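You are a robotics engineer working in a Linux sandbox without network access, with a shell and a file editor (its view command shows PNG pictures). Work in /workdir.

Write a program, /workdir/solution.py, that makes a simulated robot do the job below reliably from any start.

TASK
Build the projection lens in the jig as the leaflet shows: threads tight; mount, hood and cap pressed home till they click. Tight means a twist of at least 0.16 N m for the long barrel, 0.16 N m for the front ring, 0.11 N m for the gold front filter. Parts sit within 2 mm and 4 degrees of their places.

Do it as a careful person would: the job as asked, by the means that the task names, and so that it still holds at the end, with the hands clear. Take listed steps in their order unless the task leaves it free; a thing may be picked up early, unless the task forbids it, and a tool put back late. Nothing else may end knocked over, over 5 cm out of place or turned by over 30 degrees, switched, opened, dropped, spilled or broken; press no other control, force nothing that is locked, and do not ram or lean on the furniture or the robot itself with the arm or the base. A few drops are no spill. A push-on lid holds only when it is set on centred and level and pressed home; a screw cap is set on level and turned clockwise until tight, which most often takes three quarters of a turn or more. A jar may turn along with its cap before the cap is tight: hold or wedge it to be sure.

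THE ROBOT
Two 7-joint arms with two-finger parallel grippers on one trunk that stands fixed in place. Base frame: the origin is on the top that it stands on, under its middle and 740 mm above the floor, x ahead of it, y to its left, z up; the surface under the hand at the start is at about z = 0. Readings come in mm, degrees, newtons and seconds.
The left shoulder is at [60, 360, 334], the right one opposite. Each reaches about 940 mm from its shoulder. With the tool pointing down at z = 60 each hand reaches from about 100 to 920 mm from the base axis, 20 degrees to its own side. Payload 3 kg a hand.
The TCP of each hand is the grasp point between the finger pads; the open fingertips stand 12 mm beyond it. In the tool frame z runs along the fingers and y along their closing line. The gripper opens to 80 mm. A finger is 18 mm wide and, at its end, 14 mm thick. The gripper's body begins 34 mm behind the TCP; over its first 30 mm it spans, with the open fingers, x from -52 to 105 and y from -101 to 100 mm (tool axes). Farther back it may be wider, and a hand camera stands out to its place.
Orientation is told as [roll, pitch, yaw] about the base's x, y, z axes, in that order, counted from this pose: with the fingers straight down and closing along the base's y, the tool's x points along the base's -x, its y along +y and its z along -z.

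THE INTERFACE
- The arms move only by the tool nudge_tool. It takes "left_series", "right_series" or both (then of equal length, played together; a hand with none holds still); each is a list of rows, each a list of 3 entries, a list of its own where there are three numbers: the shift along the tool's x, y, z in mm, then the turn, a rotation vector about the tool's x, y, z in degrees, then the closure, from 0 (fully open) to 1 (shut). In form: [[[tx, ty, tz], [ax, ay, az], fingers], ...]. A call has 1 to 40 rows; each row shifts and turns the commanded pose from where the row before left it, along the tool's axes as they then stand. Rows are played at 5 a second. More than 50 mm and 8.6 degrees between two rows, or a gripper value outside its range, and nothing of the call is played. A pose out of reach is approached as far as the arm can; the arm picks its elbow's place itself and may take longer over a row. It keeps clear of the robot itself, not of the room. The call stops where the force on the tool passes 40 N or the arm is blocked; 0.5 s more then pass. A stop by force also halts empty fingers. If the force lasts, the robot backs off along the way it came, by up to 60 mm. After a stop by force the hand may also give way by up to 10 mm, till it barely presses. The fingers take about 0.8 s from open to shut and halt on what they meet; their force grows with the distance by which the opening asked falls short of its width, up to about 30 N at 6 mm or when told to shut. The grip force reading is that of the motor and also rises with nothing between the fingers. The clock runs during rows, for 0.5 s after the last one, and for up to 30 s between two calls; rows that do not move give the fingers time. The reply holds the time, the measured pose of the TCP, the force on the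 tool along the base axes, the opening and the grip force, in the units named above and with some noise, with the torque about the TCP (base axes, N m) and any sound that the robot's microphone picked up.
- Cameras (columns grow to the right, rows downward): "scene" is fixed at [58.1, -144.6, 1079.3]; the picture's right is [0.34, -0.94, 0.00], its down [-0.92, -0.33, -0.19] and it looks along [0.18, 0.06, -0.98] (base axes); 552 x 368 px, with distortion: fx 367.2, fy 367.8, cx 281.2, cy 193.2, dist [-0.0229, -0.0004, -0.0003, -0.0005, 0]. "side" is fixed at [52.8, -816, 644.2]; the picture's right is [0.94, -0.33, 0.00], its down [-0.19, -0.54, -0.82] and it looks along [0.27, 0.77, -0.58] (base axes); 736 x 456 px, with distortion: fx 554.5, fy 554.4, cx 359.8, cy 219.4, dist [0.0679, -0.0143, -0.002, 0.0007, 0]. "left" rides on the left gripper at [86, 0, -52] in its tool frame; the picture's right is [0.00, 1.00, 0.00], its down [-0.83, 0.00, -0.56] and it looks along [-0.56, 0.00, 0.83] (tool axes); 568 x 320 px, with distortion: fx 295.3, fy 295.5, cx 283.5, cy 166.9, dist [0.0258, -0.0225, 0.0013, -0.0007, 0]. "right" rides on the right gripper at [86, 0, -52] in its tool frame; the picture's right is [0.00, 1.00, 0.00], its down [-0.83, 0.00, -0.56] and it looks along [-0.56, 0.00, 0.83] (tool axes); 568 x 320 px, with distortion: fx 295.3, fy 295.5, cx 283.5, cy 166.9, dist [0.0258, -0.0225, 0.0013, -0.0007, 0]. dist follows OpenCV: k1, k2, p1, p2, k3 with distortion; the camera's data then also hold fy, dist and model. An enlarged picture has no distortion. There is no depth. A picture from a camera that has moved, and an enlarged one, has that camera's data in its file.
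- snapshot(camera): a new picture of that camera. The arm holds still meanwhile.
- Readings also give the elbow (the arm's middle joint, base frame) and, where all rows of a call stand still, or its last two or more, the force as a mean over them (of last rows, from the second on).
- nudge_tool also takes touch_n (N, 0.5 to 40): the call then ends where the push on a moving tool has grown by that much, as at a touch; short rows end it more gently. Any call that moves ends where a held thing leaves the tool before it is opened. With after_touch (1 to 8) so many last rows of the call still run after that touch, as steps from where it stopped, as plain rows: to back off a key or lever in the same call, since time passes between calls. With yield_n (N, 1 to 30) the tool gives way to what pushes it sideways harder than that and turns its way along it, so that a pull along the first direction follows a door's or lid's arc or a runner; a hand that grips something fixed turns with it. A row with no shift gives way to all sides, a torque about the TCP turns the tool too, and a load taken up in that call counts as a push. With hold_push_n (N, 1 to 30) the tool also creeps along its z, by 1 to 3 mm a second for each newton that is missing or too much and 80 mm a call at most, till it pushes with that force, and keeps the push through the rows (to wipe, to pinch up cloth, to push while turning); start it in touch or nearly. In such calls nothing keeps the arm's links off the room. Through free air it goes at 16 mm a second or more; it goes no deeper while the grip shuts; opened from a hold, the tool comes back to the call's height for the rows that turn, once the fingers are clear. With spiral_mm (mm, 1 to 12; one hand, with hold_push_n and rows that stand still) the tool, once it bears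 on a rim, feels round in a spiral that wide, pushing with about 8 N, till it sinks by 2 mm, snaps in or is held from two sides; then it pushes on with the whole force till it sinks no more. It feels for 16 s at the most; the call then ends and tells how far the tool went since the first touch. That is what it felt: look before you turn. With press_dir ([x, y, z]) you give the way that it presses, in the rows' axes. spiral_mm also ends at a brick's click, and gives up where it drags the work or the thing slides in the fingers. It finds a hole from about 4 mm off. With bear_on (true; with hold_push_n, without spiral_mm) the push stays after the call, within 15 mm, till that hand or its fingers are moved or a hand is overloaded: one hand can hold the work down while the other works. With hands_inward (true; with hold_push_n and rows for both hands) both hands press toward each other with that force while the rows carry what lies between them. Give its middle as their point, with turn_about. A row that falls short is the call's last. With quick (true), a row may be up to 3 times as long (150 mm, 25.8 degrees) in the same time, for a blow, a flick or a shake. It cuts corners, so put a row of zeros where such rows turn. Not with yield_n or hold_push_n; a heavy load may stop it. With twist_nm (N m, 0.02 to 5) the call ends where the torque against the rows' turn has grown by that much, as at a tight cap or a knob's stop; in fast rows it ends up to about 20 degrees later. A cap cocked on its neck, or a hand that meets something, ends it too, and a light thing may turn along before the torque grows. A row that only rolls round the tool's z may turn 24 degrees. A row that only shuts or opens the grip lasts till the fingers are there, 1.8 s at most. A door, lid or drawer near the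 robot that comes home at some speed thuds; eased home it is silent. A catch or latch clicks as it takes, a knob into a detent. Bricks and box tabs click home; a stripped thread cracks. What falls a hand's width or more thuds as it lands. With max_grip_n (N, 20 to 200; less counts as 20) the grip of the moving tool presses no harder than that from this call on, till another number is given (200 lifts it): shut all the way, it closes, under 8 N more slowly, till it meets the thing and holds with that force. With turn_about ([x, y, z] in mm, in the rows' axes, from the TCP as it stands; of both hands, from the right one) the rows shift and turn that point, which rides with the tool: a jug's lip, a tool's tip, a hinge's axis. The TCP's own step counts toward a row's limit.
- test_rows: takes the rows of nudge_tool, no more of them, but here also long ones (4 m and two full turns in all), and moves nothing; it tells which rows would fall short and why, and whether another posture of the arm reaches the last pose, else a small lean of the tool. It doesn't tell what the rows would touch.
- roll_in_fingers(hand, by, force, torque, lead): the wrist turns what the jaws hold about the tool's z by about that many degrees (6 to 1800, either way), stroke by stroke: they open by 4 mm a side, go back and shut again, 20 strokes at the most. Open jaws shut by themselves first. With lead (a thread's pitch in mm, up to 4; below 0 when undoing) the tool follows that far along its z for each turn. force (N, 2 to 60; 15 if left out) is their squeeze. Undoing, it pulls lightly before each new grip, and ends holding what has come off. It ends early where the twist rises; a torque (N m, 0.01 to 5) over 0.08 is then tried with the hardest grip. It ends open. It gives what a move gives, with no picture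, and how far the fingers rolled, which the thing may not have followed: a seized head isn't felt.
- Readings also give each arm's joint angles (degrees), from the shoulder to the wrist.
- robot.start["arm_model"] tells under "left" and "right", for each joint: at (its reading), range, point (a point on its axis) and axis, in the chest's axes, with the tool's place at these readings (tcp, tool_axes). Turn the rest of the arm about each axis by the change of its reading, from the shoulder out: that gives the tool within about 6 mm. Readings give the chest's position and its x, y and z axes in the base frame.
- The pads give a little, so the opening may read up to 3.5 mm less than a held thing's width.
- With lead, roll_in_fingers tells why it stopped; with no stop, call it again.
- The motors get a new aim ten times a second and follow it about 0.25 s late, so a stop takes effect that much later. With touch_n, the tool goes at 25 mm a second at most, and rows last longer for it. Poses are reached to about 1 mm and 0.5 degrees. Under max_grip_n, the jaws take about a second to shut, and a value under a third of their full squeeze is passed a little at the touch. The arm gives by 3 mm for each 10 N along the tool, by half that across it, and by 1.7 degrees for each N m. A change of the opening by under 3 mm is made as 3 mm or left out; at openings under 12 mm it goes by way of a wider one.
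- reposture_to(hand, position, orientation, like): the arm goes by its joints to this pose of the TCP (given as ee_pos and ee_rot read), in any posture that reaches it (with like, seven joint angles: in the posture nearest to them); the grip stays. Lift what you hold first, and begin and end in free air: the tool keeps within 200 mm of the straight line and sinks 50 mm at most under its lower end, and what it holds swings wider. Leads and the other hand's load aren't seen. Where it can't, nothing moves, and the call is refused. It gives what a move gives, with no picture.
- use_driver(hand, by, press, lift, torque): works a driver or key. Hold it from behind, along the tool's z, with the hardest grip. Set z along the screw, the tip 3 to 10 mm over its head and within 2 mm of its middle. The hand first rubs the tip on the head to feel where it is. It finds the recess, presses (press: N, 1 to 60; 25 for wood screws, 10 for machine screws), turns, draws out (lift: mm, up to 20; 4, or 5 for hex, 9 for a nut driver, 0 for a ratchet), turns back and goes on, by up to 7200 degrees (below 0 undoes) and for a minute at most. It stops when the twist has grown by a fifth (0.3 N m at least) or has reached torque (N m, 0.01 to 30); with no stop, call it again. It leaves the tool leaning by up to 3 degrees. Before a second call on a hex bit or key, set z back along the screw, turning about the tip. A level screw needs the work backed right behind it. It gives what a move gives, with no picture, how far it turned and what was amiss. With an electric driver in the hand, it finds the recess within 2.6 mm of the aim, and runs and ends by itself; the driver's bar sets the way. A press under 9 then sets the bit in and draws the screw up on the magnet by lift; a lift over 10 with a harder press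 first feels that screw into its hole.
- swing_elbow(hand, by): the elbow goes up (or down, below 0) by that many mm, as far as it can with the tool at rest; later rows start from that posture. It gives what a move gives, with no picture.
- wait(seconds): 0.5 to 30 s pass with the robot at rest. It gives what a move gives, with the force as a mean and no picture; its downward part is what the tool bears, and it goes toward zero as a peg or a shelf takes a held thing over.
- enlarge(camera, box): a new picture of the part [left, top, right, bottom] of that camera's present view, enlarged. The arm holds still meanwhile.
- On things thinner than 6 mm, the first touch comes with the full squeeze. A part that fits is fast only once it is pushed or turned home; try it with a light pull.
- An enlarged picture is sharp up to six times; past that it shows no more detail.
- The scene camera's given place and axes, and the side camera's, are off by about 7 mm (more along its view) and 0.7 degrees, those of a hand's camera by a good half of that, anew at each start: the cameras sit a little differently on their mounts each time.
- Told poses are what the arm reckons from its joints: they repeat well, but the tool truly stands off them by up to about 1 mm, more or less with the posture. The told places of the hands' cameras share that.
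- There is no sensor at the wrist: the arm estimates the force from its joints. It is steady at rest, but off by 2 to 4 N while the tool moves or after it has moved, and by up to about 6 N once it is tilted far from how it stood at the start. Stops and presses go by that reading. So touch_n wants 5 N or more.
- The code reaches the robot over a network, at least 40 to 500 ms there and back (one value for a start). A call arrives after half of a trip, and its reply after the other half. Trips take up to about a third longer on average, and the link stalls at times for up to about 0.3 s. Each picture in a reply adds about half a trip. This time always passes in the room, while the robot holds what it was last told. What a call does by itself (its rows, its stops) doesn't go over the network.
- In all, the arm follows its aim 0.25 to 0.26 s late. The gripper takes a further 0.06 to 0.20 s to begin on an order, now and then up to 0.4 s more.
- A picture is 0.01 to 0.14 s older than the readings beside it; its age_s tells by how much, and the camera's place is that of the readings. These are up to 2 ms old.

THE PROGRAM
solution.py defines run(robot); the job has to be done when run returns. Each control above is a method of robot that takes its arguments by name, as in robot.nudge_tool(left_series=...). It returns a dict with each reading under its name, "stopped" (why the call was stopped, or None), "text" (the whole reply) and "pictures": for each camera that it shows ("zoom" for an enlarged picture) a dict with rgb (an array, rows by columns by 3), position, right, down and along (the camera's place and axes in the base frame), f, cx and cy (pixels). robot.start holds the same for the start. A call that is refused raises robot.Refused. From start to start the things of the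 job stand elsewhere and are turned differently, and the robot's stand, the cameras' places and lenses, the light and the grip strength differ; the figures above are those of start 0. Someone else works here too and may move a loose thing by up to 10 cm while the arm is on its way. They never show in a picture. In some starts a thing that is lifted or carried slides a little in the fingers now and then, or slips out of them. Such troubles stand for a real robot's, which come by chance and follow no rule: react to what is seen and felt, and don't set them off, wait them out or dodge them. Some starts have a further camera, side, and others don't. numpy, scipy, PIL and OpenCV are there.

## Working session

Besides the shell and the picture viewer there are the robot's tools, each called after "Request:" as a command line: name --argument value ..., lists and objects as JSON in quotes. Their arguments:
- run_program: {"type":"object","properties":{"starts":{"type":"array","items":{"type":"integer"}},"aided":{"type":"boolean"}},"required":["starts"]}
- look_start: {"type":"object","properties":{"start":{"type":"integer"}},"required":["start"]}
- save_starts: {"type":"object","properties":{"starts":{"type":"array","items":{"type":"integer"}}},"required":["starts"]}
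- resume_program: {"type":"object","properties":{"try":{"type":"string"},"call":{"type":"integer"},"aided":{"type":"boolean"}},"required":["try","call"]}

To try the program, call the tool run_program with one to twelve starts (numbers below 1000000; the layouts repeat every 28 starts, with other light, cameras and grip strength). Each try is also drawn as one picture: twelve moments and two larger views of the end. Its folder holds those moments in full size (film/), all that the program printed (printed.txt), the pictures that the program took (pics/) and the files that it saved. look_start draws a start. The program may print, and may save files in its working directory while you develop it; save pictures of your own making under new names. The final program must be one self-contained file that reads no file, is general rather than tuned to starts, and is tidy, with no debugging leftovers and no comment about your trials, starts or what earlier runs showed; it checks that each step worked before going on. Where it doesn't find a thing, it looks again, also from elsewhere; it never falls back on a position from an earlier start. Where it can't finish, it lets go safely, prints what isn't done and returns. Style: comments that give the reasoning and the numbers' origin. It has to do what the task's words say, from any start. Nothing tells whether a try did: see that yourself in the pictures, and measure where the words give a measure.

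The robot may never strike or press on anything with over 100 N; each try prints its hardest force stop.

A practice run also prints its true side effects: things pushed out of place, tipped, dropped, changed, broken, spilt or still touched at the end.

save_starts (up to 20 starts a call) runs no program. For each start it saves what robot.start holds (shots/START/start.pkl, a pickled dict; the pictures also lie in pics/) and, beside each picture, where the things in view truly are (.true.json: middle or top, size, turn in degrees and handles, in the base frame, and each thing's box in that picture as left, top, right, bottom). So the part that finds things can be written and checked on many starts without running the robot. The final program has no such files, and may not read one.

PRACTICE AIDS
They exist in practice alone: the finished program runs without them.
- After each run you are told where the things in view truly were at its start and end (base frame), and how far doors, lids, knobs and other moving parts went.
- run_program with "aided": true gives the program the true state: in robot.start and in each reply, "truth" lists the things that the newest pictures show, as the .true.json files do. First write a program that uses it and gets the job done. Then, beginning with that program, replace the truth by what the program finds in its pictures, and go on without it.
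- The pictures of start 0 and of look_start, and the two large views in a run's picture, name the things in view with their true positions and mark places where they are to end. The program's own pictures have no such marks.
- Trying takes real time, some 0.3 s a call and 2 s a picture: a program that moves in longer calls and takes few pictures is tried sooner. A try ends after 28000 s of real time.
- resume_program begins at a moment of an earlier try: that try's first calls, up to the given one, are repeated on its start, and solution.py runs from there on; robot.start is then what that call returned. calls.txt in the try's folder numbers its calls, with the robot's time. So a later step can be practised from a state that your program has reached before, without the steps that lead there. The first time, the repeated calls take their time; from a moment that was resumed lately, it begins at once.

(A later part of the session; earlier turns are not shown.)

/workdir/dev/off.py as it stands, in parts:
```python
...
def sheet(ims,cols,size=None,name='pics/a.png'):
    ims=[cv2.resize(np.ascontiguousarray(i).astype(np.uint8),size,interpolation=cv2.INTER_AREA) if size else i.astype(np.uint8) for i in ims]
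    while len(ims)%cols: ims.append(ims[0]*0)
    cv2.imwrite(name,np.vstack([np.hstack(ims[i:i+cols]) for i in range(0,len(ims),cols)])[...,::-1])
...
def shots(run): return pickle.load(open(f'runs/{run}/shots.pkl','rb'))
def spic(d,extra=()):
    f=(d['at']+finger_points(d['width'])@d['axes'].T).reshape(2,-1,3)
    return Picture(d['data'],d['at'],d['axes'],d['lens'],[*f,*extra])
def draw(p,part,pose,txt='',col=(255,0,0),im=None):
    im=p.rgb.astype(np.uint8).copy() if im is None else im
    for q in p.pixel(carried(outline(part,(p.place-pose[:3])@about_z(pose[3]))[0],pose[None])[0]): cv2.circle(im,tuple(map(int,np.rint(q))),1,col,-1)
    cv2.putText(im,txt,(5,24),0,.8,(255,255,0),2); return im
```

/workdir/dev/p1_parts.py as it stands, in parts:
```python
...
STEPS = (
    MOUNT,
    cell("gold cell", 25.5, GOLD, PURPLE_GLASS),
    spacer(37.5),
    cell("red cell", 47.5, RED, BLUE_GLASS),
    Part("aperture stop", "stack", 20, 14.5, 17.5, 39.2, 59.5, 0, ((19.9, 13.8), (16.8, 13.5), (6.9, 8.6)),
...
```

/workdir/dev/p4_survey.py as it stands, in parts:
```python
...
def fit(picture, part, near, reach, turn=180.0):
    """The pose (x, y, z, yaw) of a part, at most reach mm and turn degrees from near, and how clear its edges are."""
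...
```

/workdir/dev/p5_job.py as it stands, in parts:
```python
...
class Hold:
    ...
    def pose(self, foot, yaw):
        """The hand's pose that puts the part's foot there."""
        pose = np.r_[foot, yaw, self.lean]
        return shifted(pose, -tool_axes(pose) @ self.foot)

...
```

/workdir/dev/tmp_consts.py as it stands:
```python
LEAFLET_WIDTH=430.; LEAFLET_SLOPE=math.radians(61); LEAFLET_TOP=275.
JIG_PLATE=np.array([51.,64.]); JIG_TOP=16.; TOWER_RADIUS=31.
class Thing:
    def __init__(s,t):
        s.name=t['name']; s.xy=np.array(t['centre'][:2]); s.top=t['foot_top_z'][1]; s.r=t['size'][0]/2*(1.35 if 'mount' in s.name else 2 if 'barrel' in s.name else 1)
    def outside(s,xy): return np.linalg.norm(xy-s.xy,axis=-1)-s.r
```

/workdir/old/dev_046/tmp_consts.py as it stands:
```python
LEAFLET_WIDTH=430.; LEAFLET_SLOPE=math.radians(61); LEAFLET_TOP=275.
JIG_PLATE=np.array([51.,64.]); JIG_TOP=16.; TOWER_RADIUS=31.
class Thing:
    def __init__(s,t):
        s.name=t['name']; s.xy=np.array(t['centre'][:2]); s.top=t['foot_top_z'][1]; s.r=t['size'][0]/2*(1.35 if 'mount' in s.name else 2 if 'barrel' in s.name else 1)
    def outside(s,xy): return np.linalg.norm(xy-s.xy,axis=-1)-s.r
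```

```bash
cd /workdir/dev; sed -n 1,420p p5_job.py
```

```text
# --------------------------------------------------------------------------- the job

PARK = (500.0, 480.0, 350.0)                    # left hand; the right one mirrors y
# x, y and lean of the left hand's views from z = 330. Mirrored, they cover the table as far as the hands reach.
VIEWS = ((540, 330, 20), (420, 400, 36), (300, 140, 40), (470, 40, 25))
MORE_VIEWS = ((600, 250, 15), (540, 500, 22), (300, 520, 42), (300, 60, 45))
# Distance from the TCP, yaw inward from the arm's bearing, and lean of the views that calibrate a camera on the jig.
JIG_VIEWS = ((150, -45, 0), (62, -90, 0), (62, 0, 0), (120, 0, 25), (62, 90, 0), (120, 110, 25), (150, 135, 0), (62, 180, 0))
GAP = 16.0                                      # the open jaws are so much wider than the part
TIGHT = 0.24                                    # half as much again as asked; at about 0.3 the mount's catch lets go
SAG = 0.3                                       # pressing down, the arm yields outward by this share of what it yields upward
STAND_UP_LEAN = 45.0                            # half of the quarter turn, so that the palm clears the table at both ends


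class Hold:
    """A part in a hand."""

    def __init__(self, arm, thing):
        self.arm, self.part, self.origin = arm, thing.part, (thing, arm.aim)
        self.yaw, self.lean = thing.pose[3] - arm.aim[3], round(arm.aim[4])
        self.foot = (thing.pose[:3] - arm.at) @ arm.axes * [1, 0, 1]        # closing has centred it between the fingers
        self.points = (thing.hull() - thing.pose[:3]) @ arm.axes + self.foot

    def pose(self, foot, yaw):
        """The hand's pose that puts the part's foot there."""
        pose = np.r_[foot, yaw, self.lean]
        return shifted(pose, -tool_axes(pose) @ self.foot)

    def stand_up(self):
        """From now on, poses hold the barrel upright on its flange."""
        flange = [-BARREL.height / 2, 0, LYING_BARREL.grip + BARREL.height / 2 * math.sin(math.radians(BARREL_DIP))]
        self.foot = self.foot + flange @ tool_axes([0, 0, 0, 0, self.lean])
        self.part, self.lean = BARREL, self.lean - 90 - BARREL_DIP


def grasps(thing, arm):
    """Grasps on a thing, each with the cost of the extra handling that it brings. Close to an arm's base a hand
    has to lean; the part is then moved to a free place and taken anew from straight above."""
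    part, found = thing.part, []
    if part is LYING_BARREL:
        for turn, lean in itertools.product((0, 180), (0, 25, STAND_UP_LEAN, 52, -20)):
            yaw = thing.pose[3] + turn
            # A leaning palm has to hang over the barrel's end.
            place = thing.pose[:2] + 30 * np.sign(lean) * unit(yaw)
            found.append((0 if (turn, lean) == (0, STAND_UP_LEAN) else 60 + abs(lean), np.r_[place, thing.pose[2] + part.grip, yaw, lean]))
    else:
        for yaw, lean in itertools.product(range(0, 360, 15), (0, 25, 35, 45, 52, -12, -24)):
            corner = TIP * math.cos(math.radians(lean)) + 9 * abs(math.sin(math.radians(lean)))    # the fingers' lowest edge
            found.append((60 * (lean != 0) + abs(lean), np.r_[thing.pose[:2], thing.pose[2] + part.grip + corner - TIP, yaw, lean]))
    for cost, pose in found:
        pose[3], wound = arm.yaw_near(pose[:2], pose[3])
        wrist = np.linalg.norm(backed(pose, 207)[:2] - arm.base)
        if 255 < wrist < 810:
            other_shoulder = np.linalg.norm(pose[:2] - arm.base * [1, -1])
            yield cost + 0.06 * wound + 0.2 * max(0, 290 - wrist, wrist - 700) + 0.3 * max(0, 330 - other_shoulder), pose


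def look_back(part):
    """How far the hand stands back from a grasp for the camera to see the whole part."""
    return 75.0 if part is LYING_BARREL else part.height - part.grip + 40


class Job:
    def __init__(self, robot):
        self.robot = Listener(robot)
        self.arms = [Arm(self.robot, name) for name in ("left", "right")]
        self.room = Room()
        self.working = None         # the arm that is not parked
        self.hold = None
        self.placed = []            # the parts in the jig
        self.lost = []              # those that have left the hand other than into their places
        self.doubted = None         # a thing that turned out not to be what the last survey took it for
        self.done = 0               # how many of them are fastened and checked
        self.drift = np.zeros(2)    # how far the top of the lens stands off the jig's middle
        self.tries = 0

    # ----------------------------------------------------------------------- moving

    def route(self, arm, goal, then=(), without=()):
        """A clear way to the goal, from which the arm also reaches the poses that follow; or None."""
        def room(poses):
            return self.room.clearance(arm, poses, arm.width, self.hold and self.hold.points, without)
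        need = min(10.0, room([arm.aim, goal]) - 1)
        for way in arm.ways(goal):
            if room(densified([arm.aim, *way], 15, 10)) > need:
                short = arm.falls_short([*way, *then])
                if not short:
                    return way
                if short[0] >= len(way) - 1:        # it is the goal itself, so no other way will do
                    break
        return None

    def move(self, arm, *poses, step=40.0):
        arrived = arm.line(*poses, step=step)
        self.check_hold()
        if not arrived:
            raise Mishap(f"the {arm.name} arm was stopped: {arm.reply['stopped'] or 'out of reach'}")

    def travel(self, arm, goal, without=()):
        way = self.route(arm, goal, without=without)
        if way is None:
            raise Mishap(f"there is no clear way for the {arm.name} arm")
        self.move(arm, *way)

    def park(self, arm):
        goal = np.array([PARK[0], PARK[1] * arm.side, PARK[2], 0, 0])
        way = self.room.jig is not None and self.route(arm, goal)
        self.move(arm, *(way or [raised(arm.aim, max(arm.aim[2], 340)), goal]))

    def use(self, arm):
        """One arm works at a time; the other waits high at its own side."""
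        if self.working not in (None, arm):
            self.park(self.working)
        self.working = arm

    # ----------------------------------------------------------------------- looking

    def overviews(self, views):
        """Takes each hand through these views, and yields the arm and its picture at each."""
        tower = [] if self.room.jig is None else [np.vstack([circle(TOWER_RADIUS, z, 16)[0] + self.room.jig[:3]
                                                            for z in (0, self.room.tower)])]
        for arm in sorted(self.arms, key=lambda arm: arm is not self.working):
            self.use(arm)
            self.park(arm)
            for x, y, lean in views:
                self.move(arm, np.array([x, y * arm.side, 330.0, 0, lean]))
                yield arm, photo(arm, screens=tower)

    def set_up(self):
        """Find the table, the leaflet and the jig, and calibrate both cameras on the jig."""
        for arm in self.arms:
            self.park(arm)
        pictures = []
        for views in (VIEWS, MORE_VIEWS):
            pictures += [picture for _, picture in self.overviews(views)]
            self.room.table, self.room.leaflet, self.room.jig = furniture(pictures)
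            if self.room.jig is not None:
                break
        else:
            raise Trouble("the jig is not to be seen")
        for arm in reversed(self.arms):
            self.use(arm)
            self.calibrate(arm)
        self.room.jig = np.mean([arm.jig for arm in self.arms], 0)

    def calibrate(self, arm):
        middle, pictures = self.room.jig[:3] + [0, 0, FRAME_TOP], []
        for extra in np.array([0, -25]) + 9 * self.tries:
            for distance, turn, lean in JIG_VIEWS:
                pose = backed(np.r_[middle, bearing(middle[:2] - arm.base) - arm.side * (turn + extra), lean], distance)
                way = self.room.clearance(arm, pose, arm.width) > 10 and self.route(arm, pose)
                if way:
                    self.move(arm, *way)
                    pictures.append(photo(arm, middle, 60))
            lens, jig, error = calibrate(pictures, self.room.jig)
            if error < 0.3:
                arm.lens, arm.jig = lens, jig
                return
        raise Mishap(f"the {arm.name} camera's views of the jig do not agree")

    def survey(self):
        """Find the parts that are still loose."""
        wanted, sightings = STEPS[len(self.placed):], []
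        self.room.things = []
        for views in (VIEWS, MORE_VIEWS):
            for arm, picture in self.overviews(views):
                for xy, half in blobs(picture):
                    # The robot's own mast stands at the origin.
                    if half < 42 and np.linalg.norm(xy) > 60 and self.room.distance(np.r_[xy, 0]) > 0:
                        sightings.append((photo(arm, np.r_[xy, 15], 58), xy, half))
            things = identify(sightings, wanted, self.doubted)
            if sum(thing.part is not None for thing in things) == len(wanted):
                break
        self.room.things, self.doubted = things, None

    def inspect(self, arm, part, foot):
        """Whether the part stands in the lens with its foot at that height. The camera looks down at about 50 degrees,
        so a part that stands too high seems nearly as far off the axis. A glint may hide a rim from one side."""
        place, top = arm.jig[:3] + [0, 0, foot], max(self.room.tower, foot + part.height)
        for turn in (0, 60):
            self.move(arm, raised(arm.aim, arm.jig[2] + top + 40))
            if turn:
                self.move(arm, shifted(arm.aim, [0, 0, 0, turn]))
            picture = photo(arm, place + [0, 0, part.height], 1.5 * part.radius)
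            if part.joint == "slide":
                off, seen = np.zeros(2), shows_near_side(picture, part, place)
            else:
                pose, score = fit(picture, part, np.r_[place, arm.jig[3]], 8, 6)
                off = pose[:2] - arm.jig[:2]
                seen = score > 0.45 and np.linalg.norm(off) < 2.8
            if seen:
                # Only loose cells can stand off the axis. The picture is about as sure as the place where one was let go.
                self.room.tower, self.drift = top, 0.6 * off * (part.joint == "stack")
                return True
        return False

    # ----------------------------------------------------------------------- taking and setting down

    def check_hold(self):
        if self.hold and abs(self.hold.arm.width - self.hold.part.width) > 2.5:
            self.lost.append(self.hold.part)
            self.hold = None
            raise Mishap(f"the {self.lost[-1].name} is no longer in the hand")

    def room_for(self, arm, thing, grasp):
        poses = [backed(grasp, mm) for mm in np.linspace(0, look_back(thing.part), 4)]
        return self.room.clearance(arm, poses, min(80, thing.part.width + GAP), without=[thing])

    def approach(self, thing):
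        """Choose the best grasp that an arm can get to, and go to where the camera sees the thing from there."""
        options = []
        for arm in self.arms:
            for cost, grasp in grasps(thing, arm):
                room = self.room_for(arm, thing, grasp)
                if room > 2:
                    # Each new try comes from another side, in case a glint or a neighbour spoilt the last.
                    other_side = 6 * math.cos(math.radians(grasp[3] + 100 * self.tries)) * (self.tries > 0)
                    options.append((cost + 3 * max(0, 14 - room) + 3 * (arm is not self.working) + other_side, arm, grasp))
        for _, arm, grasp in sorted(options, key=lambda option: option[0])[:60]:
            self.use(arm)
            arm.opening = min(80, thing.part.width + GAP)
            way = self.route(arm, backed(grasp, look_back(thing.part)), [grasp])
            # Close by the robot's own body, a pose that passed the test may still be missed by a few mm.
            if way and arm.line(*way, step=40):
                return arm, grasp
        raise Trouble(f"neither hand can get at the {thing.part.name}")

    def take(self, thing):
        """Look at the thing again from close by, then grip it and lift it."""
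        arm, grasp = self.approach(thing)
        part, before = thing.part, np.r_[thing.pose[:2], arm.jig[2], thing.pose[3]]
        picture = photo(arm, before[:3] + [0, 0, part.grip], 60 if part is LYING_BARREL else 1.7 * part.radius)
        pose, score = fit(picture, part, before, 10, 8)
        if score < 0.4:
            raise Mishap(f"the {part.name} is not where it was seen")
        if likeliest(picture, STEPS[len(self.placed):], part, pose).name != part.name:
            self.doubted = thing
            raise Mishap(f"what was taken for the {part.name} looks like another part from close by")
        turn = pose[3] - before[3] if part is LYING_BARREL else 0
        grasp = np.r_[pose[:3] + about_z(turn) @ (grasp[:3] - thing.pose[:3]), grasp[3] + turn, grasp[4]]
        thing.pose = pose
        self.move(arm, backed(grasp, look_back(part) - 12))
        if arm.feel(grasp, 2.5, BUMP):
            self.move(arm, backed(arm.aim, 40))
            raise Mishap(f"the hand met something on its way to the {part.name}")
        arm.grip(0)
        if abs(arm.width - part.width) > 1.5:
            width, self.doubted = arm.width, thing
            self.let_go(arm, part)
            raise Mishap(f"the jaws closed to {width} mm, which is not the {part.name}")
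        self.room.things.remove(thing)
        self.hold = Hold(arm, thing)
        self.move(arm, shifted(arm.aim, [0, 0, 30]), step=15)

    def let_go(self, arm, part):
        self.hold = None
        arm.grip(part.width + GAP)
        self.move(arm, backed(arm.aim, look_back(part)), step=20)

    def free_places(self):
        """Places for the held part, nearest first, from which it can be taken from above; with the hand's pose for each."""
        hold, arm = self.hold, self.hold.arm
        low, high = self.room.table + [[100, 100], [-100, -100]]
        places = np.stack(np.meshgrid(np.arange(low[0], high[0], 25), np.arange(low[1], high[1], 25)), -1).reshape(-1, 2)
        for xy in sorted(places, key=lambda xy: np.linalg.norm(xy - arm.at[:2])):
            if cramped(xy) or not 330 < np.linalg.norm(xy - arm.base) < 620 or self.room.distance(np.r_[xy, 0]) < 60:
                continue
            for turn in (0, 45, -45, 90, -90, 135):
                pose = hold.pose(np.r_[xy, arm.jig[2]], bearing(xy - arm.base) - arm.side * turn)
                thing = Thing(hold.part, np.r_[xy, arm.jig[2], pose[3] + hold.yaw])
                if (self.room.clearance(arm, [backed(pose, look_back(hold.part)), shifted(pose, [0, 0, 25]), pose], 80, hold.points) > 12
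                        and any(cost < 12 and self.room_for(arm, thing, grasp) > 12 for cost, grasp in grasps(thing, arm))):
                    yield thing, pose

    def set_down(self):
        """Put the held part in a free place, or failing that back where it was taken from."""
        arm = self.hold.arm
        some = itertools.islice(self.free_places(), 0, 120, 3)      # every third, since neighbours fare alike
        for thing, pose in itertools.chain(some, [self.hold.origin]):
            way = self.route(arm, shifted(pose, [0, 0, 25]), [pose])
            if way:
                self.move(arm, *way)
                if not arm.feel(shifted(pose, [0, 0, 7]), 2.0, BUMP):
                    arm.feel(shifted(pose, [0, 0, -3]), 1.0, TOUCH)
                self.check_hold()
                self.room.things.append(thing)
                self.let_go(arm, thing.part)
                return
        raise Trouble(f"there is no way to set the {self.hold.part.name} down")

    def loose(self, part):
        return [thing for thing in self.room.things if thing.part and thing.part.name == part.name]

    def fetch(self, part):
        """Ends with the part upright in a hand that points straight down."""
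        for _ in range(5):
            if not self.loose(part):
                raise Mishap(f"the {part.name} is not to be seen")
            self.take(min(self.loose(part), key=lambda thing: np.linalg.norm(thing.pose[:2] - self.working.at[:2])))
            hold = self.hold
            if hold.part is not LYING_BARREL and hold.lean == 0:
                return
            if hold.part is LYING_BARREL and hold.lean == STAND_UP_LEAN and abs(wrap(hold.yaw)) < 10:
                hold.stand_up()
            self.set_down()
        raise Mishap(f"the {part.name} could not be taken from above")

    # ----------------------------------------------------------------------- putting on

    def lower(self, part):
        """Lower the held part into its place. It is twisted to and fro on the way: sliding friction then leaves
        it free to find its way in. The last stroke is clockwise, so that it never works against a thread."""
        hold, arm = self.hold, self.hold.arm
        axis, rest, top = arm.jig[:2], arm.jig[2] + part.seat + part.travel, arm.jig[2] + max(self.room.tower, FRAME_TOP)
        if part.joint == "screw":
            # A thread pulls its part to the middle. A hand that still held it would lever the mount out of its catch.
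            lowest = min(rest + 2, (rest + top) / 2)
        else:
            # The palm must stay above the barrel, so the narrow rings are let go on it and slide the rest of the way.
            lowest = max(rest - 3, top - 28 - part.grip)
        yaw, swing, stroke = bearing(axis - arm.base) - 45 * arm.side - 48, 96, 12
        if part is MOUNT:
            yaw, swing, stroke = yaw + wrap(arm.jig[3] - hold.yaw - yaw, 90) - 1.5, 3, 1

        def descent(off, start):
            # The cells have about 0.7 mm of play in each other. Each is drawn to the axis as it sinks in, or that would add up.
            shares = [(z, np.interp(z, [rest, max(rest + 1, min(start, top))], [0, 1])) for z in np.arange(lowest, start + 0.5)]
            return [hold.pose(np.r_[axis + share * off, z], yaw + swing * abs(wrap(i, 2 * stroke)) / stroke)
                    for i, (z, share) in enumerate(shares)][::-1]

        off, start, reached = self.drift, top + 4, math.inf
        others = [self.drift + 1.8 * unit(angle) for angle in (0, 180, 90, 270)]
        self.travel(arm, shifted(descent(off, start)[0], [0, 0, 14]))
        while True:
            poses = descent(off, start)
            self.move(arm, poses[0], step=8)
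            touched = not arm.play(poses[1:], touch_n=TOUCH)
            self.check_hold()
            foot = arm.at + arm.axes @ hold.foot
            if not touched or foot[2] < max(rest + 1.5, lowest + 1):
                return
            if foot[2] < reached - 0.3:         # a chamfer has steered the hand toward the hole; go on from there
                off, start, reached = foot[:2] - axis, foot[2], foot[2]
            elif others:
                self.move(arm, shifted(arm.aim, [0, 0, 3]))
                off, start = others.pop(), foot[2] + 3
            else:
                self.move(arm, hold.pose(np.r_[foot[:2], top + 18], arm.aim[3]), step=5)
                raise Mishap(f"the {part.name} catches {foot[2] - rest:.1f} mm above its place")

    def take_off(self, hold, grasp):
        """Take a part that sits badly back off the lens, if it is still where it was let go."""
        arm = hold.arm
        self.move(arm, shifted(grasp, [0, 0, 25]))
        if not arm.feel(shifted(grasp, [0, 0, 1]), 2.0, BUMP):
            arm.grip(0)
            if abs(arm.width - hold.part.width) < 1.5:
                self.hold = hold
            else:
                arm.grip(80)
        self.move(arm, raised(arm.aim, arm.jig[2] + max(self.room.tower, FRAME_TOP) + hold.part.grip + 25), step=8)

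    def put_on(self, part):
        if part in self.lost and not self.loose(part):      # what slips out above the lens may fall into its place
            arm = self.working
            self.travel(arm, np.r_[arm.jig[:2], self.room.tower + part.height + 40, arm.yaw_near(arm.jig[:2], 0)[0], 0])
            if self.inspect(arm, part, part.seat + part.travel):
                return
        self.fetch(part)
        self.lower(part)
        hold, self.hold = self.hold, None
        arm, grasp = hold.arm, hold.arm.aim
        arm.grip(part.width + GAP)
        if not self.inspect(arm, part, part.seat + part.travel):
            self.lost.append(part)
            self.take_off(hold, grasp)
            raise Mishap(f"the {part.name} is not seated")

    # ----------------------------------------------------------------------- fastening

    def over_lens(self, arm, z):
        return np.r_[arm.jig[:2], arm.jig[2] + z, arm.aim[3], 0]

    def screw(self, arm, part):
        """Turn the part with a light grip until it has twice in a row refused to follow a firm twist."""
        rolled = firm = 0
        for _ in range(16):
            self.move(arm, self.over_lens(arm, part.seat + part.grip + 2), step=15)
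            turned, met = arm.roll(720, 6, TIGHT)
            arm.grip(part.width + GAP)
            rolled += turned
            firm = firm + 1 if met and turned < 30 else 0
            if firm == 2:
                return
            if rolled > 360 * (part.travel / PITCH + 4):
                break
        raise Trouble(f"the {part.name} does not come tight")

    def press(self, arm, start, idle, limit, upright=None):
        """Press down from that pose, step by step, till a catch clicks or is passed (they are 1.3 mm deep) or the force
        is at the limit. Tells where the hand got to. A sideways push of 3 N on top of the lens springs the mount's
        catch, so the arm's sag is made up for, and a hand that grips the lens is steered to where that stands upright."""
        snaps, inward = self.robot.snaps, -unit(bearing(start[:2] - arm.base))
        steer, touched = np.zeros(2), None
        for z in start[2] - np.arange(0, 18, 1.2):
            sag = 0.0 if touched is None else SAG * (arm.at[2] - z)
            if not arm.play([raised(shifted(start, steer + sag * inward), z)]) or self.robot.snaps > snaps:
                break
            if arm.force[2] - idle > limit or (touched is not None and touched - arm.at[2] > 1.1):
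                break
            if touched is None and arm.force[2] - idle > 2.5:
                touched = arm.at[2]
            if upright is not None:
                steer += 0.6 * (upright - arm.at)[:2]
        reached = arm.at
        arm.play([raised(start, reached[2])] * 2)
        return reached
```

```bash
cd /workdir/dev; sed -n 420,520p p5_job.py; echo ------; cat tail.py; cat ev.sh cut.sh off.py
```

```text
    def push_home(self, arm, part, lift):
        """Grip the part where it stands and press it home; tells whether a catch clicked. One that has sprung only
        takes again once it has been lifted by 3 mm. The mount's pocket is 5 mm deep."""
        self.move(arm, self.over_lens(arm, part.seat + 1 + part.grip), step=15)
        arm.grip(0)
        snaps, start, upright, idle = self.robot.snaps, arm.aim, arm.at, arm.force[2]
        for lift in (lift, True, True):
            for rise in range(2, 8 * lift):
                arm.play([shifted(start, [0, 0, rise])])
                if arm.at[2] - upright[2] > 3:
                    break
            reached = self.press(arm, shifted(start, [0, 0, 1.3 if lift else -1.2]), idle, 24, upright)    # the pads slip at about 28 N
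            if self.robot.snaps > snaps:
                break
            # Pressed flat on its seat, the lens has drawn the hand to where it truly stands upright.
            start, upright = shifted(start, reached - upright), reached
        arm.grip(part.width + GAP)
        return self.robot.snaps > snaps

    def thumb(self, arm, part):
        """Press on the part's rim with both fingertips, which bear more force than a grip does."""
        top = part.seat + 1.5 + part.height + TIP
        self.move(arm, self.over_lens(arm, top + 8))
        arm.grip(2 * part.rims[0][0] - 16)
        self.move(arm, self.over_lens(arm, top + 1.5), step=5)
        self.press(arm, arm.aim, arm.force[2], 33)      # one step short of the 40 N that stop a call
        self.move(arm, self.over_lens(arm, top + 8))
        arm.grip(part.width + GAP)

    def latch(self, arm, fresh):
        """Go on until every catch in the lens has been heard to click and not to spring since. A twist or a
        sideways load on the tall lens easily springs the mount's catch. fresh: the top part is yet to be pressed home."""
        top = [part for part in self.placed if part.joint != "slide"][-1]
        wanted = sum(part.joint == "click" for part in self.placed)
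        # The cap's catch may be too weak to lift the lens by.
        for attempt, handle in enumerate([top, HOOD if top is CAP else top] * 4):
            if self.robot.snaps - self.robot.pops >= wanted:
                return
            if not self.push_home(arm, handle, attempt > 0 or not fresh):
                self.thumb(arm, top)
        if self.robot.snaps - self.robot.pops < wanted:
            raise Trouble("a catch does not click")

    def fasten(self, part):
        arm = self.working
        if part.joint == "screw":
            self.screw(arm, part)
        if part.joint != "stack":               # loose cells are no handle to lift the mount by
            self.latch(arm, part.joint == "click")
        self.room.tower -= part.travel
        if part.travel and not self.inspect(arm, part, part.seat):
            raise Trouble(f"the {part.name} is not home")

    # ----------------------------------------------------------------------- the whole

    def build(self):
        surveyed = False
        for part in STEPS:
            for self.tries in range(8):
                try:
                    if any(arm.jig is None for arm in self.arms):
                        self.set_up()
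                    if self.hold:
                        self.set_down()
                    if not surveyed:
                        self.survey()
                        surveyed = True
                    if len(self.placed) == self.done:
                        self.put_on(part)
                        self.placed.append(part)
                    self.fasten(part)
                    break
                except Mishap as mishap:
                    print(f"{mishap}; looking again")
                    surveyed = False
            else:
                raise Trouble(f"the {part.name} could not be put on")
            self.done += 1

    def withdraw(self):
        if self.hold:
            self.set_down()
        if self.working:
            self.park(self.working)


def run(robot):
    job = Job(robot)
    for stage in (job.build, job.withdraw):
        try:
            stage()
        except (Trouble, robot.Refused) as trouble:
            print(f"Stopped: {trouble}.")
    left = [part.name for part in STEPS[job.done:]]
    print("Not done: " + ", ".join(left) + "." if left else "The lens is built.")
------


# ---- development only
import pickle, time, traceback
LOG = open('log.txt', 'w')
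SHOTS = []
def fmt(x):
    if isinstance(x, np.ndarray): return str(np.round(x, 1).tolist())
    if isinstance(x, (float, np.floating)): return '%.2f' % x
    if isinstance(x, Part): return x.name + ('_' if x is LYING_BARREL else '')
    if isinstance(x, Arm): return x.name[0].upper()
    if isinstance(x, Thing): return '<%s %s>' % (fmt(x.part), fmt(x.pose))
    if isinstance(x, (tuple, list)): return '(' + ', '.join(fmt(y) for y in x) + ')'
    if isinstance(x, (Picture, Job)): return ''
    return str(x)
def log(*a): print(*[fmt(x) for x in a], file=LOG, flush=True)
STATE = dict(stage='', truth=None, n=0, t=0)
class Spy:
    def __init__(self, robot): self.r, self.start, self.Refused = robot, robot.start, robot.Refused
    def __getattr__(self, name):
        def call(**k):
            if STATE['n'] > 2500: raise RuntimeError('too many calls')
            r = getattr(self.r, name)(**k); STATE['n'] += 1; STATE['t'] = r.get('time_s', STATE['t'])
            if name == 'enlarge':
                STATE['truth'] = r.get('truth'); STATE['data'] = r['pictures']['zoom']
                if r.get('heard'): log('      HEARD in enlarge', r['heard'])
            elif name == 'snapshot': pass
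            elif name == 'test_rows':
                if 'every row is in reach' not in r['text']: log('      test:', r['text'][:110].replace('\n', ' '))
            else:
                h = k.get('hand') or ('left' if 'left_series' in k else 'right'); rows = k.get(h + '_series', [])
                opts = {a: b for a, b in k.items() if 'series' not in a and a != 'hand'}
                log('     #%d t%.0f' % (STATE['n'], STATE['t']), h[0], name[:4], len(rows), opts or '', np.array(r[h + '_ee_pos']), np.array(r[h + '_ee_rot']), 'F', np.array(r[h + '_ft_force']),
                    'T', r[h + '_torque'], 'w', r[h + '_grip_width'], r.get('fingers rolled', ''), 'HEARD ' + str(r['heard']) if r.get('heard') else '', (r['stopped'] or '')[:60], 'SHORT' if 'out of reach' in r['text'] else '')
            return r
        return call
def spy(owner, name, show=True):
    inner = getattr(owner, name)
    def outer(*a, **k):
        log('>', name, *a[1:]); old, STATE['stage'] = STATE['stage'], name
        try: out = inner(*a, **k)
        except Trouble as e: log('!!', name, e); raise
        finally: STATE['stage'] = old
        if out is not None: log('  <', name, out)
        if name == 'survey': log('  things', a[0].room.things)
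        if name == 'calibrate': log('  cal', np.round(a[1].lens, 2).tolist(), a[1].jig)
        if name == 'take': log('  hold', a[0].hold.foot, a[0].hold.yaw, a[0].hold.lean); inhand(a[0], 'lifted')
        if name == 'fasten': log('  clicks', a[0].robot.snaps - a[0].robot.pops)
        return out
    setattr(owner, name, outer)
for _n in ('set_up', 'calibrate', 'survey', 'inspect', 'approach', 'take', 'set_down', 'lower', 'put_on', 'screw', 'thumb', 'push_home', 'take_off', 'fasten', 'withdraw'): spy(Job, _n)
_photo = photo
def photo(arm, around=None, half=None, screens=(), tag=None):
    p = _photo(arm, around, half, screens); tag = tag or STATE['stage']
    if tag not in ('set_up', 'calibrate') and (tag != 'survey' or JOB[0].placed):
        SHOTS.append(dict(tag=tag, n=STATE['n'], arm=arm.name, data=STATE['data'], lens=arm.lens, jig=arm.jig, at=arm.at, axes=arm.axes, width=arm.width, truth=STATE['truth'], around=around,
                          placed=len(JOB[0].placed), foot=JOB[0].hold.foot if JOB[0].hold else None))
    if STATE['truth'] and around is not None and tag not in ('survey', 'calibrate'):
        t = min(STATE['truth'], key=lambda t: np.linalg.norm(np.array(t['centre']) - around))
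        log('     truth', t['name'], t['centre'], t['foot_top_z'], 'yaw', t.get('yaw'), 'tilt', t.get('tilt'), 'rel', (np.array(t['centre']) - arm.at) @ arm.axes)
    return p
_fit = fit
def fit(picture, part, near, reach, turn=180.0):
    pose, score = _fit(picture, part, near, reach, turn)
    if STATE['stage'] not in ('survey', 'likeliest'): log('     fit', part, pose, score, 'misfit', misfit(picture, part, pose, score))
    return pose, score
_likeliest = likeliest
def likeliest(*a):
    old, STATE['stage'] = STATE['stage'], 'likeliest'
    try: return _likeliest(*a)
    finally: STATE['stage'] = old
_near = shows_near_side
def shows_near_side(picture, part, place):
    points, colour = patches(part)[0]; points = points + place
    nearest = np.argsort(np.linalg.norm(points - picture.place, axis=1))[:len(points) // 3]
    log('     nearside', part, np.median(unlikeness(picture.colour(points[nearest]), colour)), np.round(np.nanmedian(picture.colour(points[nearest]), 0), 2).tolist())
    return _near(picture, part, place)
def inhand(job, tag):
    if INHAND and job.hold: photo(job.hold.arm, job.hold.arm.at + job.hold.arm.axes @ [10, 0, 8], 40, tag=tag)
_travel = Job.travel
def travel(self, arm, goal, without=()):
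    _travel(self, arm, goal, without); inhand(self, 'hover')
Job.travel = travel
JOB = []
_init = Job.__init__
def init(self, robot): _init(self, robot); JOB.append(self)
Job.__init__ = init
_run = run
def run(robot):
    try: _run(Spy(robot))
    except Exception: log(traceback.format_exc()); print(traceback.format_exc()[-200:])
    finally: pickle.dump(SHOTS, open('shots.pkl', 'wb')); print('calls', STATE['n'], 'time', STATE['t'])
INHAND = True
#!/bin/sh
# ev.sh RUN [from] : events only
awk -v p="${2:-set_up}" '$0~p{f=1} f' runs/$1/log.txt | grep "HEARD\|^!!\|  cal \|> put_on\|> screw\|> thumb\|> push_home\|> take_off\|> set_down\|> survey\| roll " | sed "s/^ *//; s/{.*}//; s/\] \[.*) w [0-9.]*/]/; s/ t[0-9]* / /; s/, / /g; s/  */ /g; s/ nudg [0-9]*//; s/ roll 0/ roll/; s/ it has come off.*/ OFF/; s/ the twist at.*/ TW/; s/ stopped in.*//; s/HEARD //; s/> put_on /\n/; s/> push_home.*True/LP/; s/> push_home.*False/P/; s/> thumb.*/TH/; s/> screw.*/SCREW/; s/ *$//" | tr '\n' '|' | sed 's/||/\n/g'; echo
#!/bin/sh
# cut.sh RUN 'start pattern' [lines] : compact log from that pattern on
awk -v p="$2" '$0~p{f=1} f' runs/$1/log.txt | grep -v "test:\|things (" | sed "s/stopped in row//; s/the force on the tool.*/force/; s/{.touch_n.: \([0-9]*\).0}/tch\1/; s/^ *//; s/ yaw.*tilt/ tilt/; s/ t[0-9]* / /; s/nudg //; s/{.by.: \([0-9.]*\), .force.: \([0-9]*\), .torque.: \([0-9.]*\), .lead.: 1.0}/by\1 f\2 q\3/; s/ (\(left\|right\) hand)//; s/, / /g; s/  */ /g" | cut -c1-${4:-150} | head -${3:-40}
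import pickle,json,glob,numpy as np,cv2,sys,time,os
os.chdir('/workdir')
for f in ('p0_head.py','p1_parts.py' if os.path.exists('dev/p1_parts.py') else 'tmp_consts.py','p2_motion.py','p3_vision.py','p4_survey.py'): exec(compile(open('dev/'+f).read(),f,'exec'))
def load(s): return pickle.load(open(f'runs/039_start{s}/survey.pkl','rb'))
def pic(d,lens=np.zeros(6)): return Picture(d['data'],lens,d['fingers'])
def sheet(ims,cols,size=None,name='pics/a.png'):
    ims=[cv2.resize(np.ascontiguousarray(i).astype(np.uint8),size,interpolation=cv2.INTER_AREA) if size else i.astype(np.uint8) for i in ims]
    while len(ims)%cols: ims.append(ims[0]*0)
    cv2.imwrite(name,np.vstack([np.hstack(ims[i:i+cols]) for i in range(0,len(ims),cols)])[...,::-1])
np.set_printoptions(suppress=True,linewidth=200)
PART={p.name:p for p in STEPS}
def shots(run): return pickle.load(open(f'runs/{run}/shots.pkl','rb'))
def spic(d,extra=()):
    f=(d['at']+finger_points(d['width'])@d['axes'].T).reshape(2,-1,3)
    return Picture(d['data'],d['at'],d['axes'],d['lens'],[*f,*extra])
def draw(p,part,pose,txt='',col=(255,0,0),im=None):
    im=p.rgb.astype(np.uint8).copy() if im is None else im
    for q in p.pixel(carried(outline(part,(p.place-pose[:3])@about_z(pose[3]))[0],pose[None])[0]): cv2.circle(im,tuple(map(int,np.rint(q))),1,col,-1)
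    cv2.putText(im,txt,(5,24),0,.8,(255,255,0),2); return im
```

```bash
cd /workdir; ls runs | tail -30; du -sh runs; df -h /workdir | tail -1
```

```text
042_start114
042_start115
043_start110
043_start111
043_start112
043_start114
044_start116
044_start117
044_start118
044_start119
045_start116
045_start118
045_start119
045_start120
046_start118
047_start118
048_start118
049_start118
050_start118
051_start118
052_start121
052_start122
052_start123
052_start124
052_start125
052_start126
052_start127
052_start128
052_start129
052_start130
3.2G	runs
/dev/vda        252G  4.7G   77G   6% /
```

```bash
cd /workdir; cat > dev/t26.py <<'E'
exec(open('/workdir/dev/off.py').read())
S=shots('052_start121')
print(len(S), S[0]['data']['rgb'].shape, S[0]['data']['rgb'].dtype, [s['tag'] for s in S][:80])
E
python3 dev/t26.py; ls runs/052_start121 runs/052_start121/pics | head -30; tail -5 runs/052_start123/log.txt; cat runs/052_start123/printed.txt
```

```text
112 (319, 568, 3) uint8 ['take', 'lifted', 'hover', 'inspect', 'inspect', 'take', 'lifted', 'hover', 'inspect', 'take', 'lifted', 'hover', 'inspect', 'take', 'lifted', 'hover', 'inspect', 'take', 'lifted', 'take', 'lifted', 'hover', 'inspect', 'take', 'lifted', 'hover', 'inspect', 'take', 'lifted', 'hover', 'inspect', 'take', 'lifted', 'take', 'lifted', 'hover', 'inspect', 'take', 'lifted', 'take', 'lifted', 'take', 'lifted', 'hover', 'inspect', 'inspect', 'take', 'lifted', 'take', 'lifted', 'hover', 'inspect', 'take', 'lifted', 'hover', 'inspect', 'take', 'lifted', 'hover', 'inspect', 'take', 'lifted', 'survey', 'survey', 'survey', 'survey', 'survey', 'survey', 'survey', 'survey', 'survey', 'survey', 'survey', 'survey', 'survey', 'survey', 'survey', 'survey', 'take', 'lifted']
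runs/052_start121:
calls.txt
film
film.png
log.txt
pics
printed.txt
shots.pkl
solution.py

runs/052_start121/pics:
000_left.json
000_left.png
000_right.json
000_right.png
000_scene.json
000_scene.png
000_side.json
000_side.png
006_zoom.json
006_zoom.png
008_zoom.json
008_zoom.png
011_zoom.json
011_zoom.png
013_zoom.json
013_zoom.png
018_zoom.json
018_zoom.png
020_zoom.json
     #109 t121 r nudg 4  [500.0, -479.9, 350.8] [0.0, -0.1, -0.2] F [1.5, -0.8, -0.1] T (0.06, 0.05, 0.20) w 80.00    
     #110 t122 r nudg 5  [540.1, -330.0, 330.4] [-0.3, 20.2, -0.1] F [0.5, -1.0, 2.3] T (-0.05, -0.08, 0.00) w 80.00    
     #115 t125 r nudg 5  [420.6, -400.0, 329.8] [0.2, 35.8, 0.1] F [0.5, -2.3, 2.5] T (0.13, -0.09, -0.06) w 80.00    
     #124 t129 r nudg 9  [299.9, -140.4, 331.4] [0.2, 40.1, 0.2] F [1.5, 0.4, -0.1] T (-0.16, -0.01, -0.15) w 80.00    
     #134 t133 r nudg 6  [470.2, -40.4, 331.2] [-0.1, 25.0, 0.0] F [1.6, -1.4, 1.2] T (-0.04, 0.12, 0.03) w 80.00    
```

```bash
cd /workdir; cat > dev/t26.py <<'E'
exec(open('/workdir/dev/off.py').read())
ims=[]
for r in (121,122,125,128):
    for s in shots(f'052_start{r}'):
        if s['tag']=='inspect' and s['placed'] in (9,10,11):
            part=STEPS[s['placed']]
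            if abs(s['around'][2]-s['jig'][2]-part.seat-part.height)>1: continue
            p=spic(s); pose=np.r_[s['jig'][:3]+[0,0,part.seat],0]
            po,sc=fit(p,part,pose,8,6)
            ims.append(draw(p,part,pose,f'{r} {sc:.2f} {np.round(po[:2]-pose[:2],1)}'))
sheet(ims,3,(500,281))
E
python3 dev/t26.py
```

```text
(no output)
```

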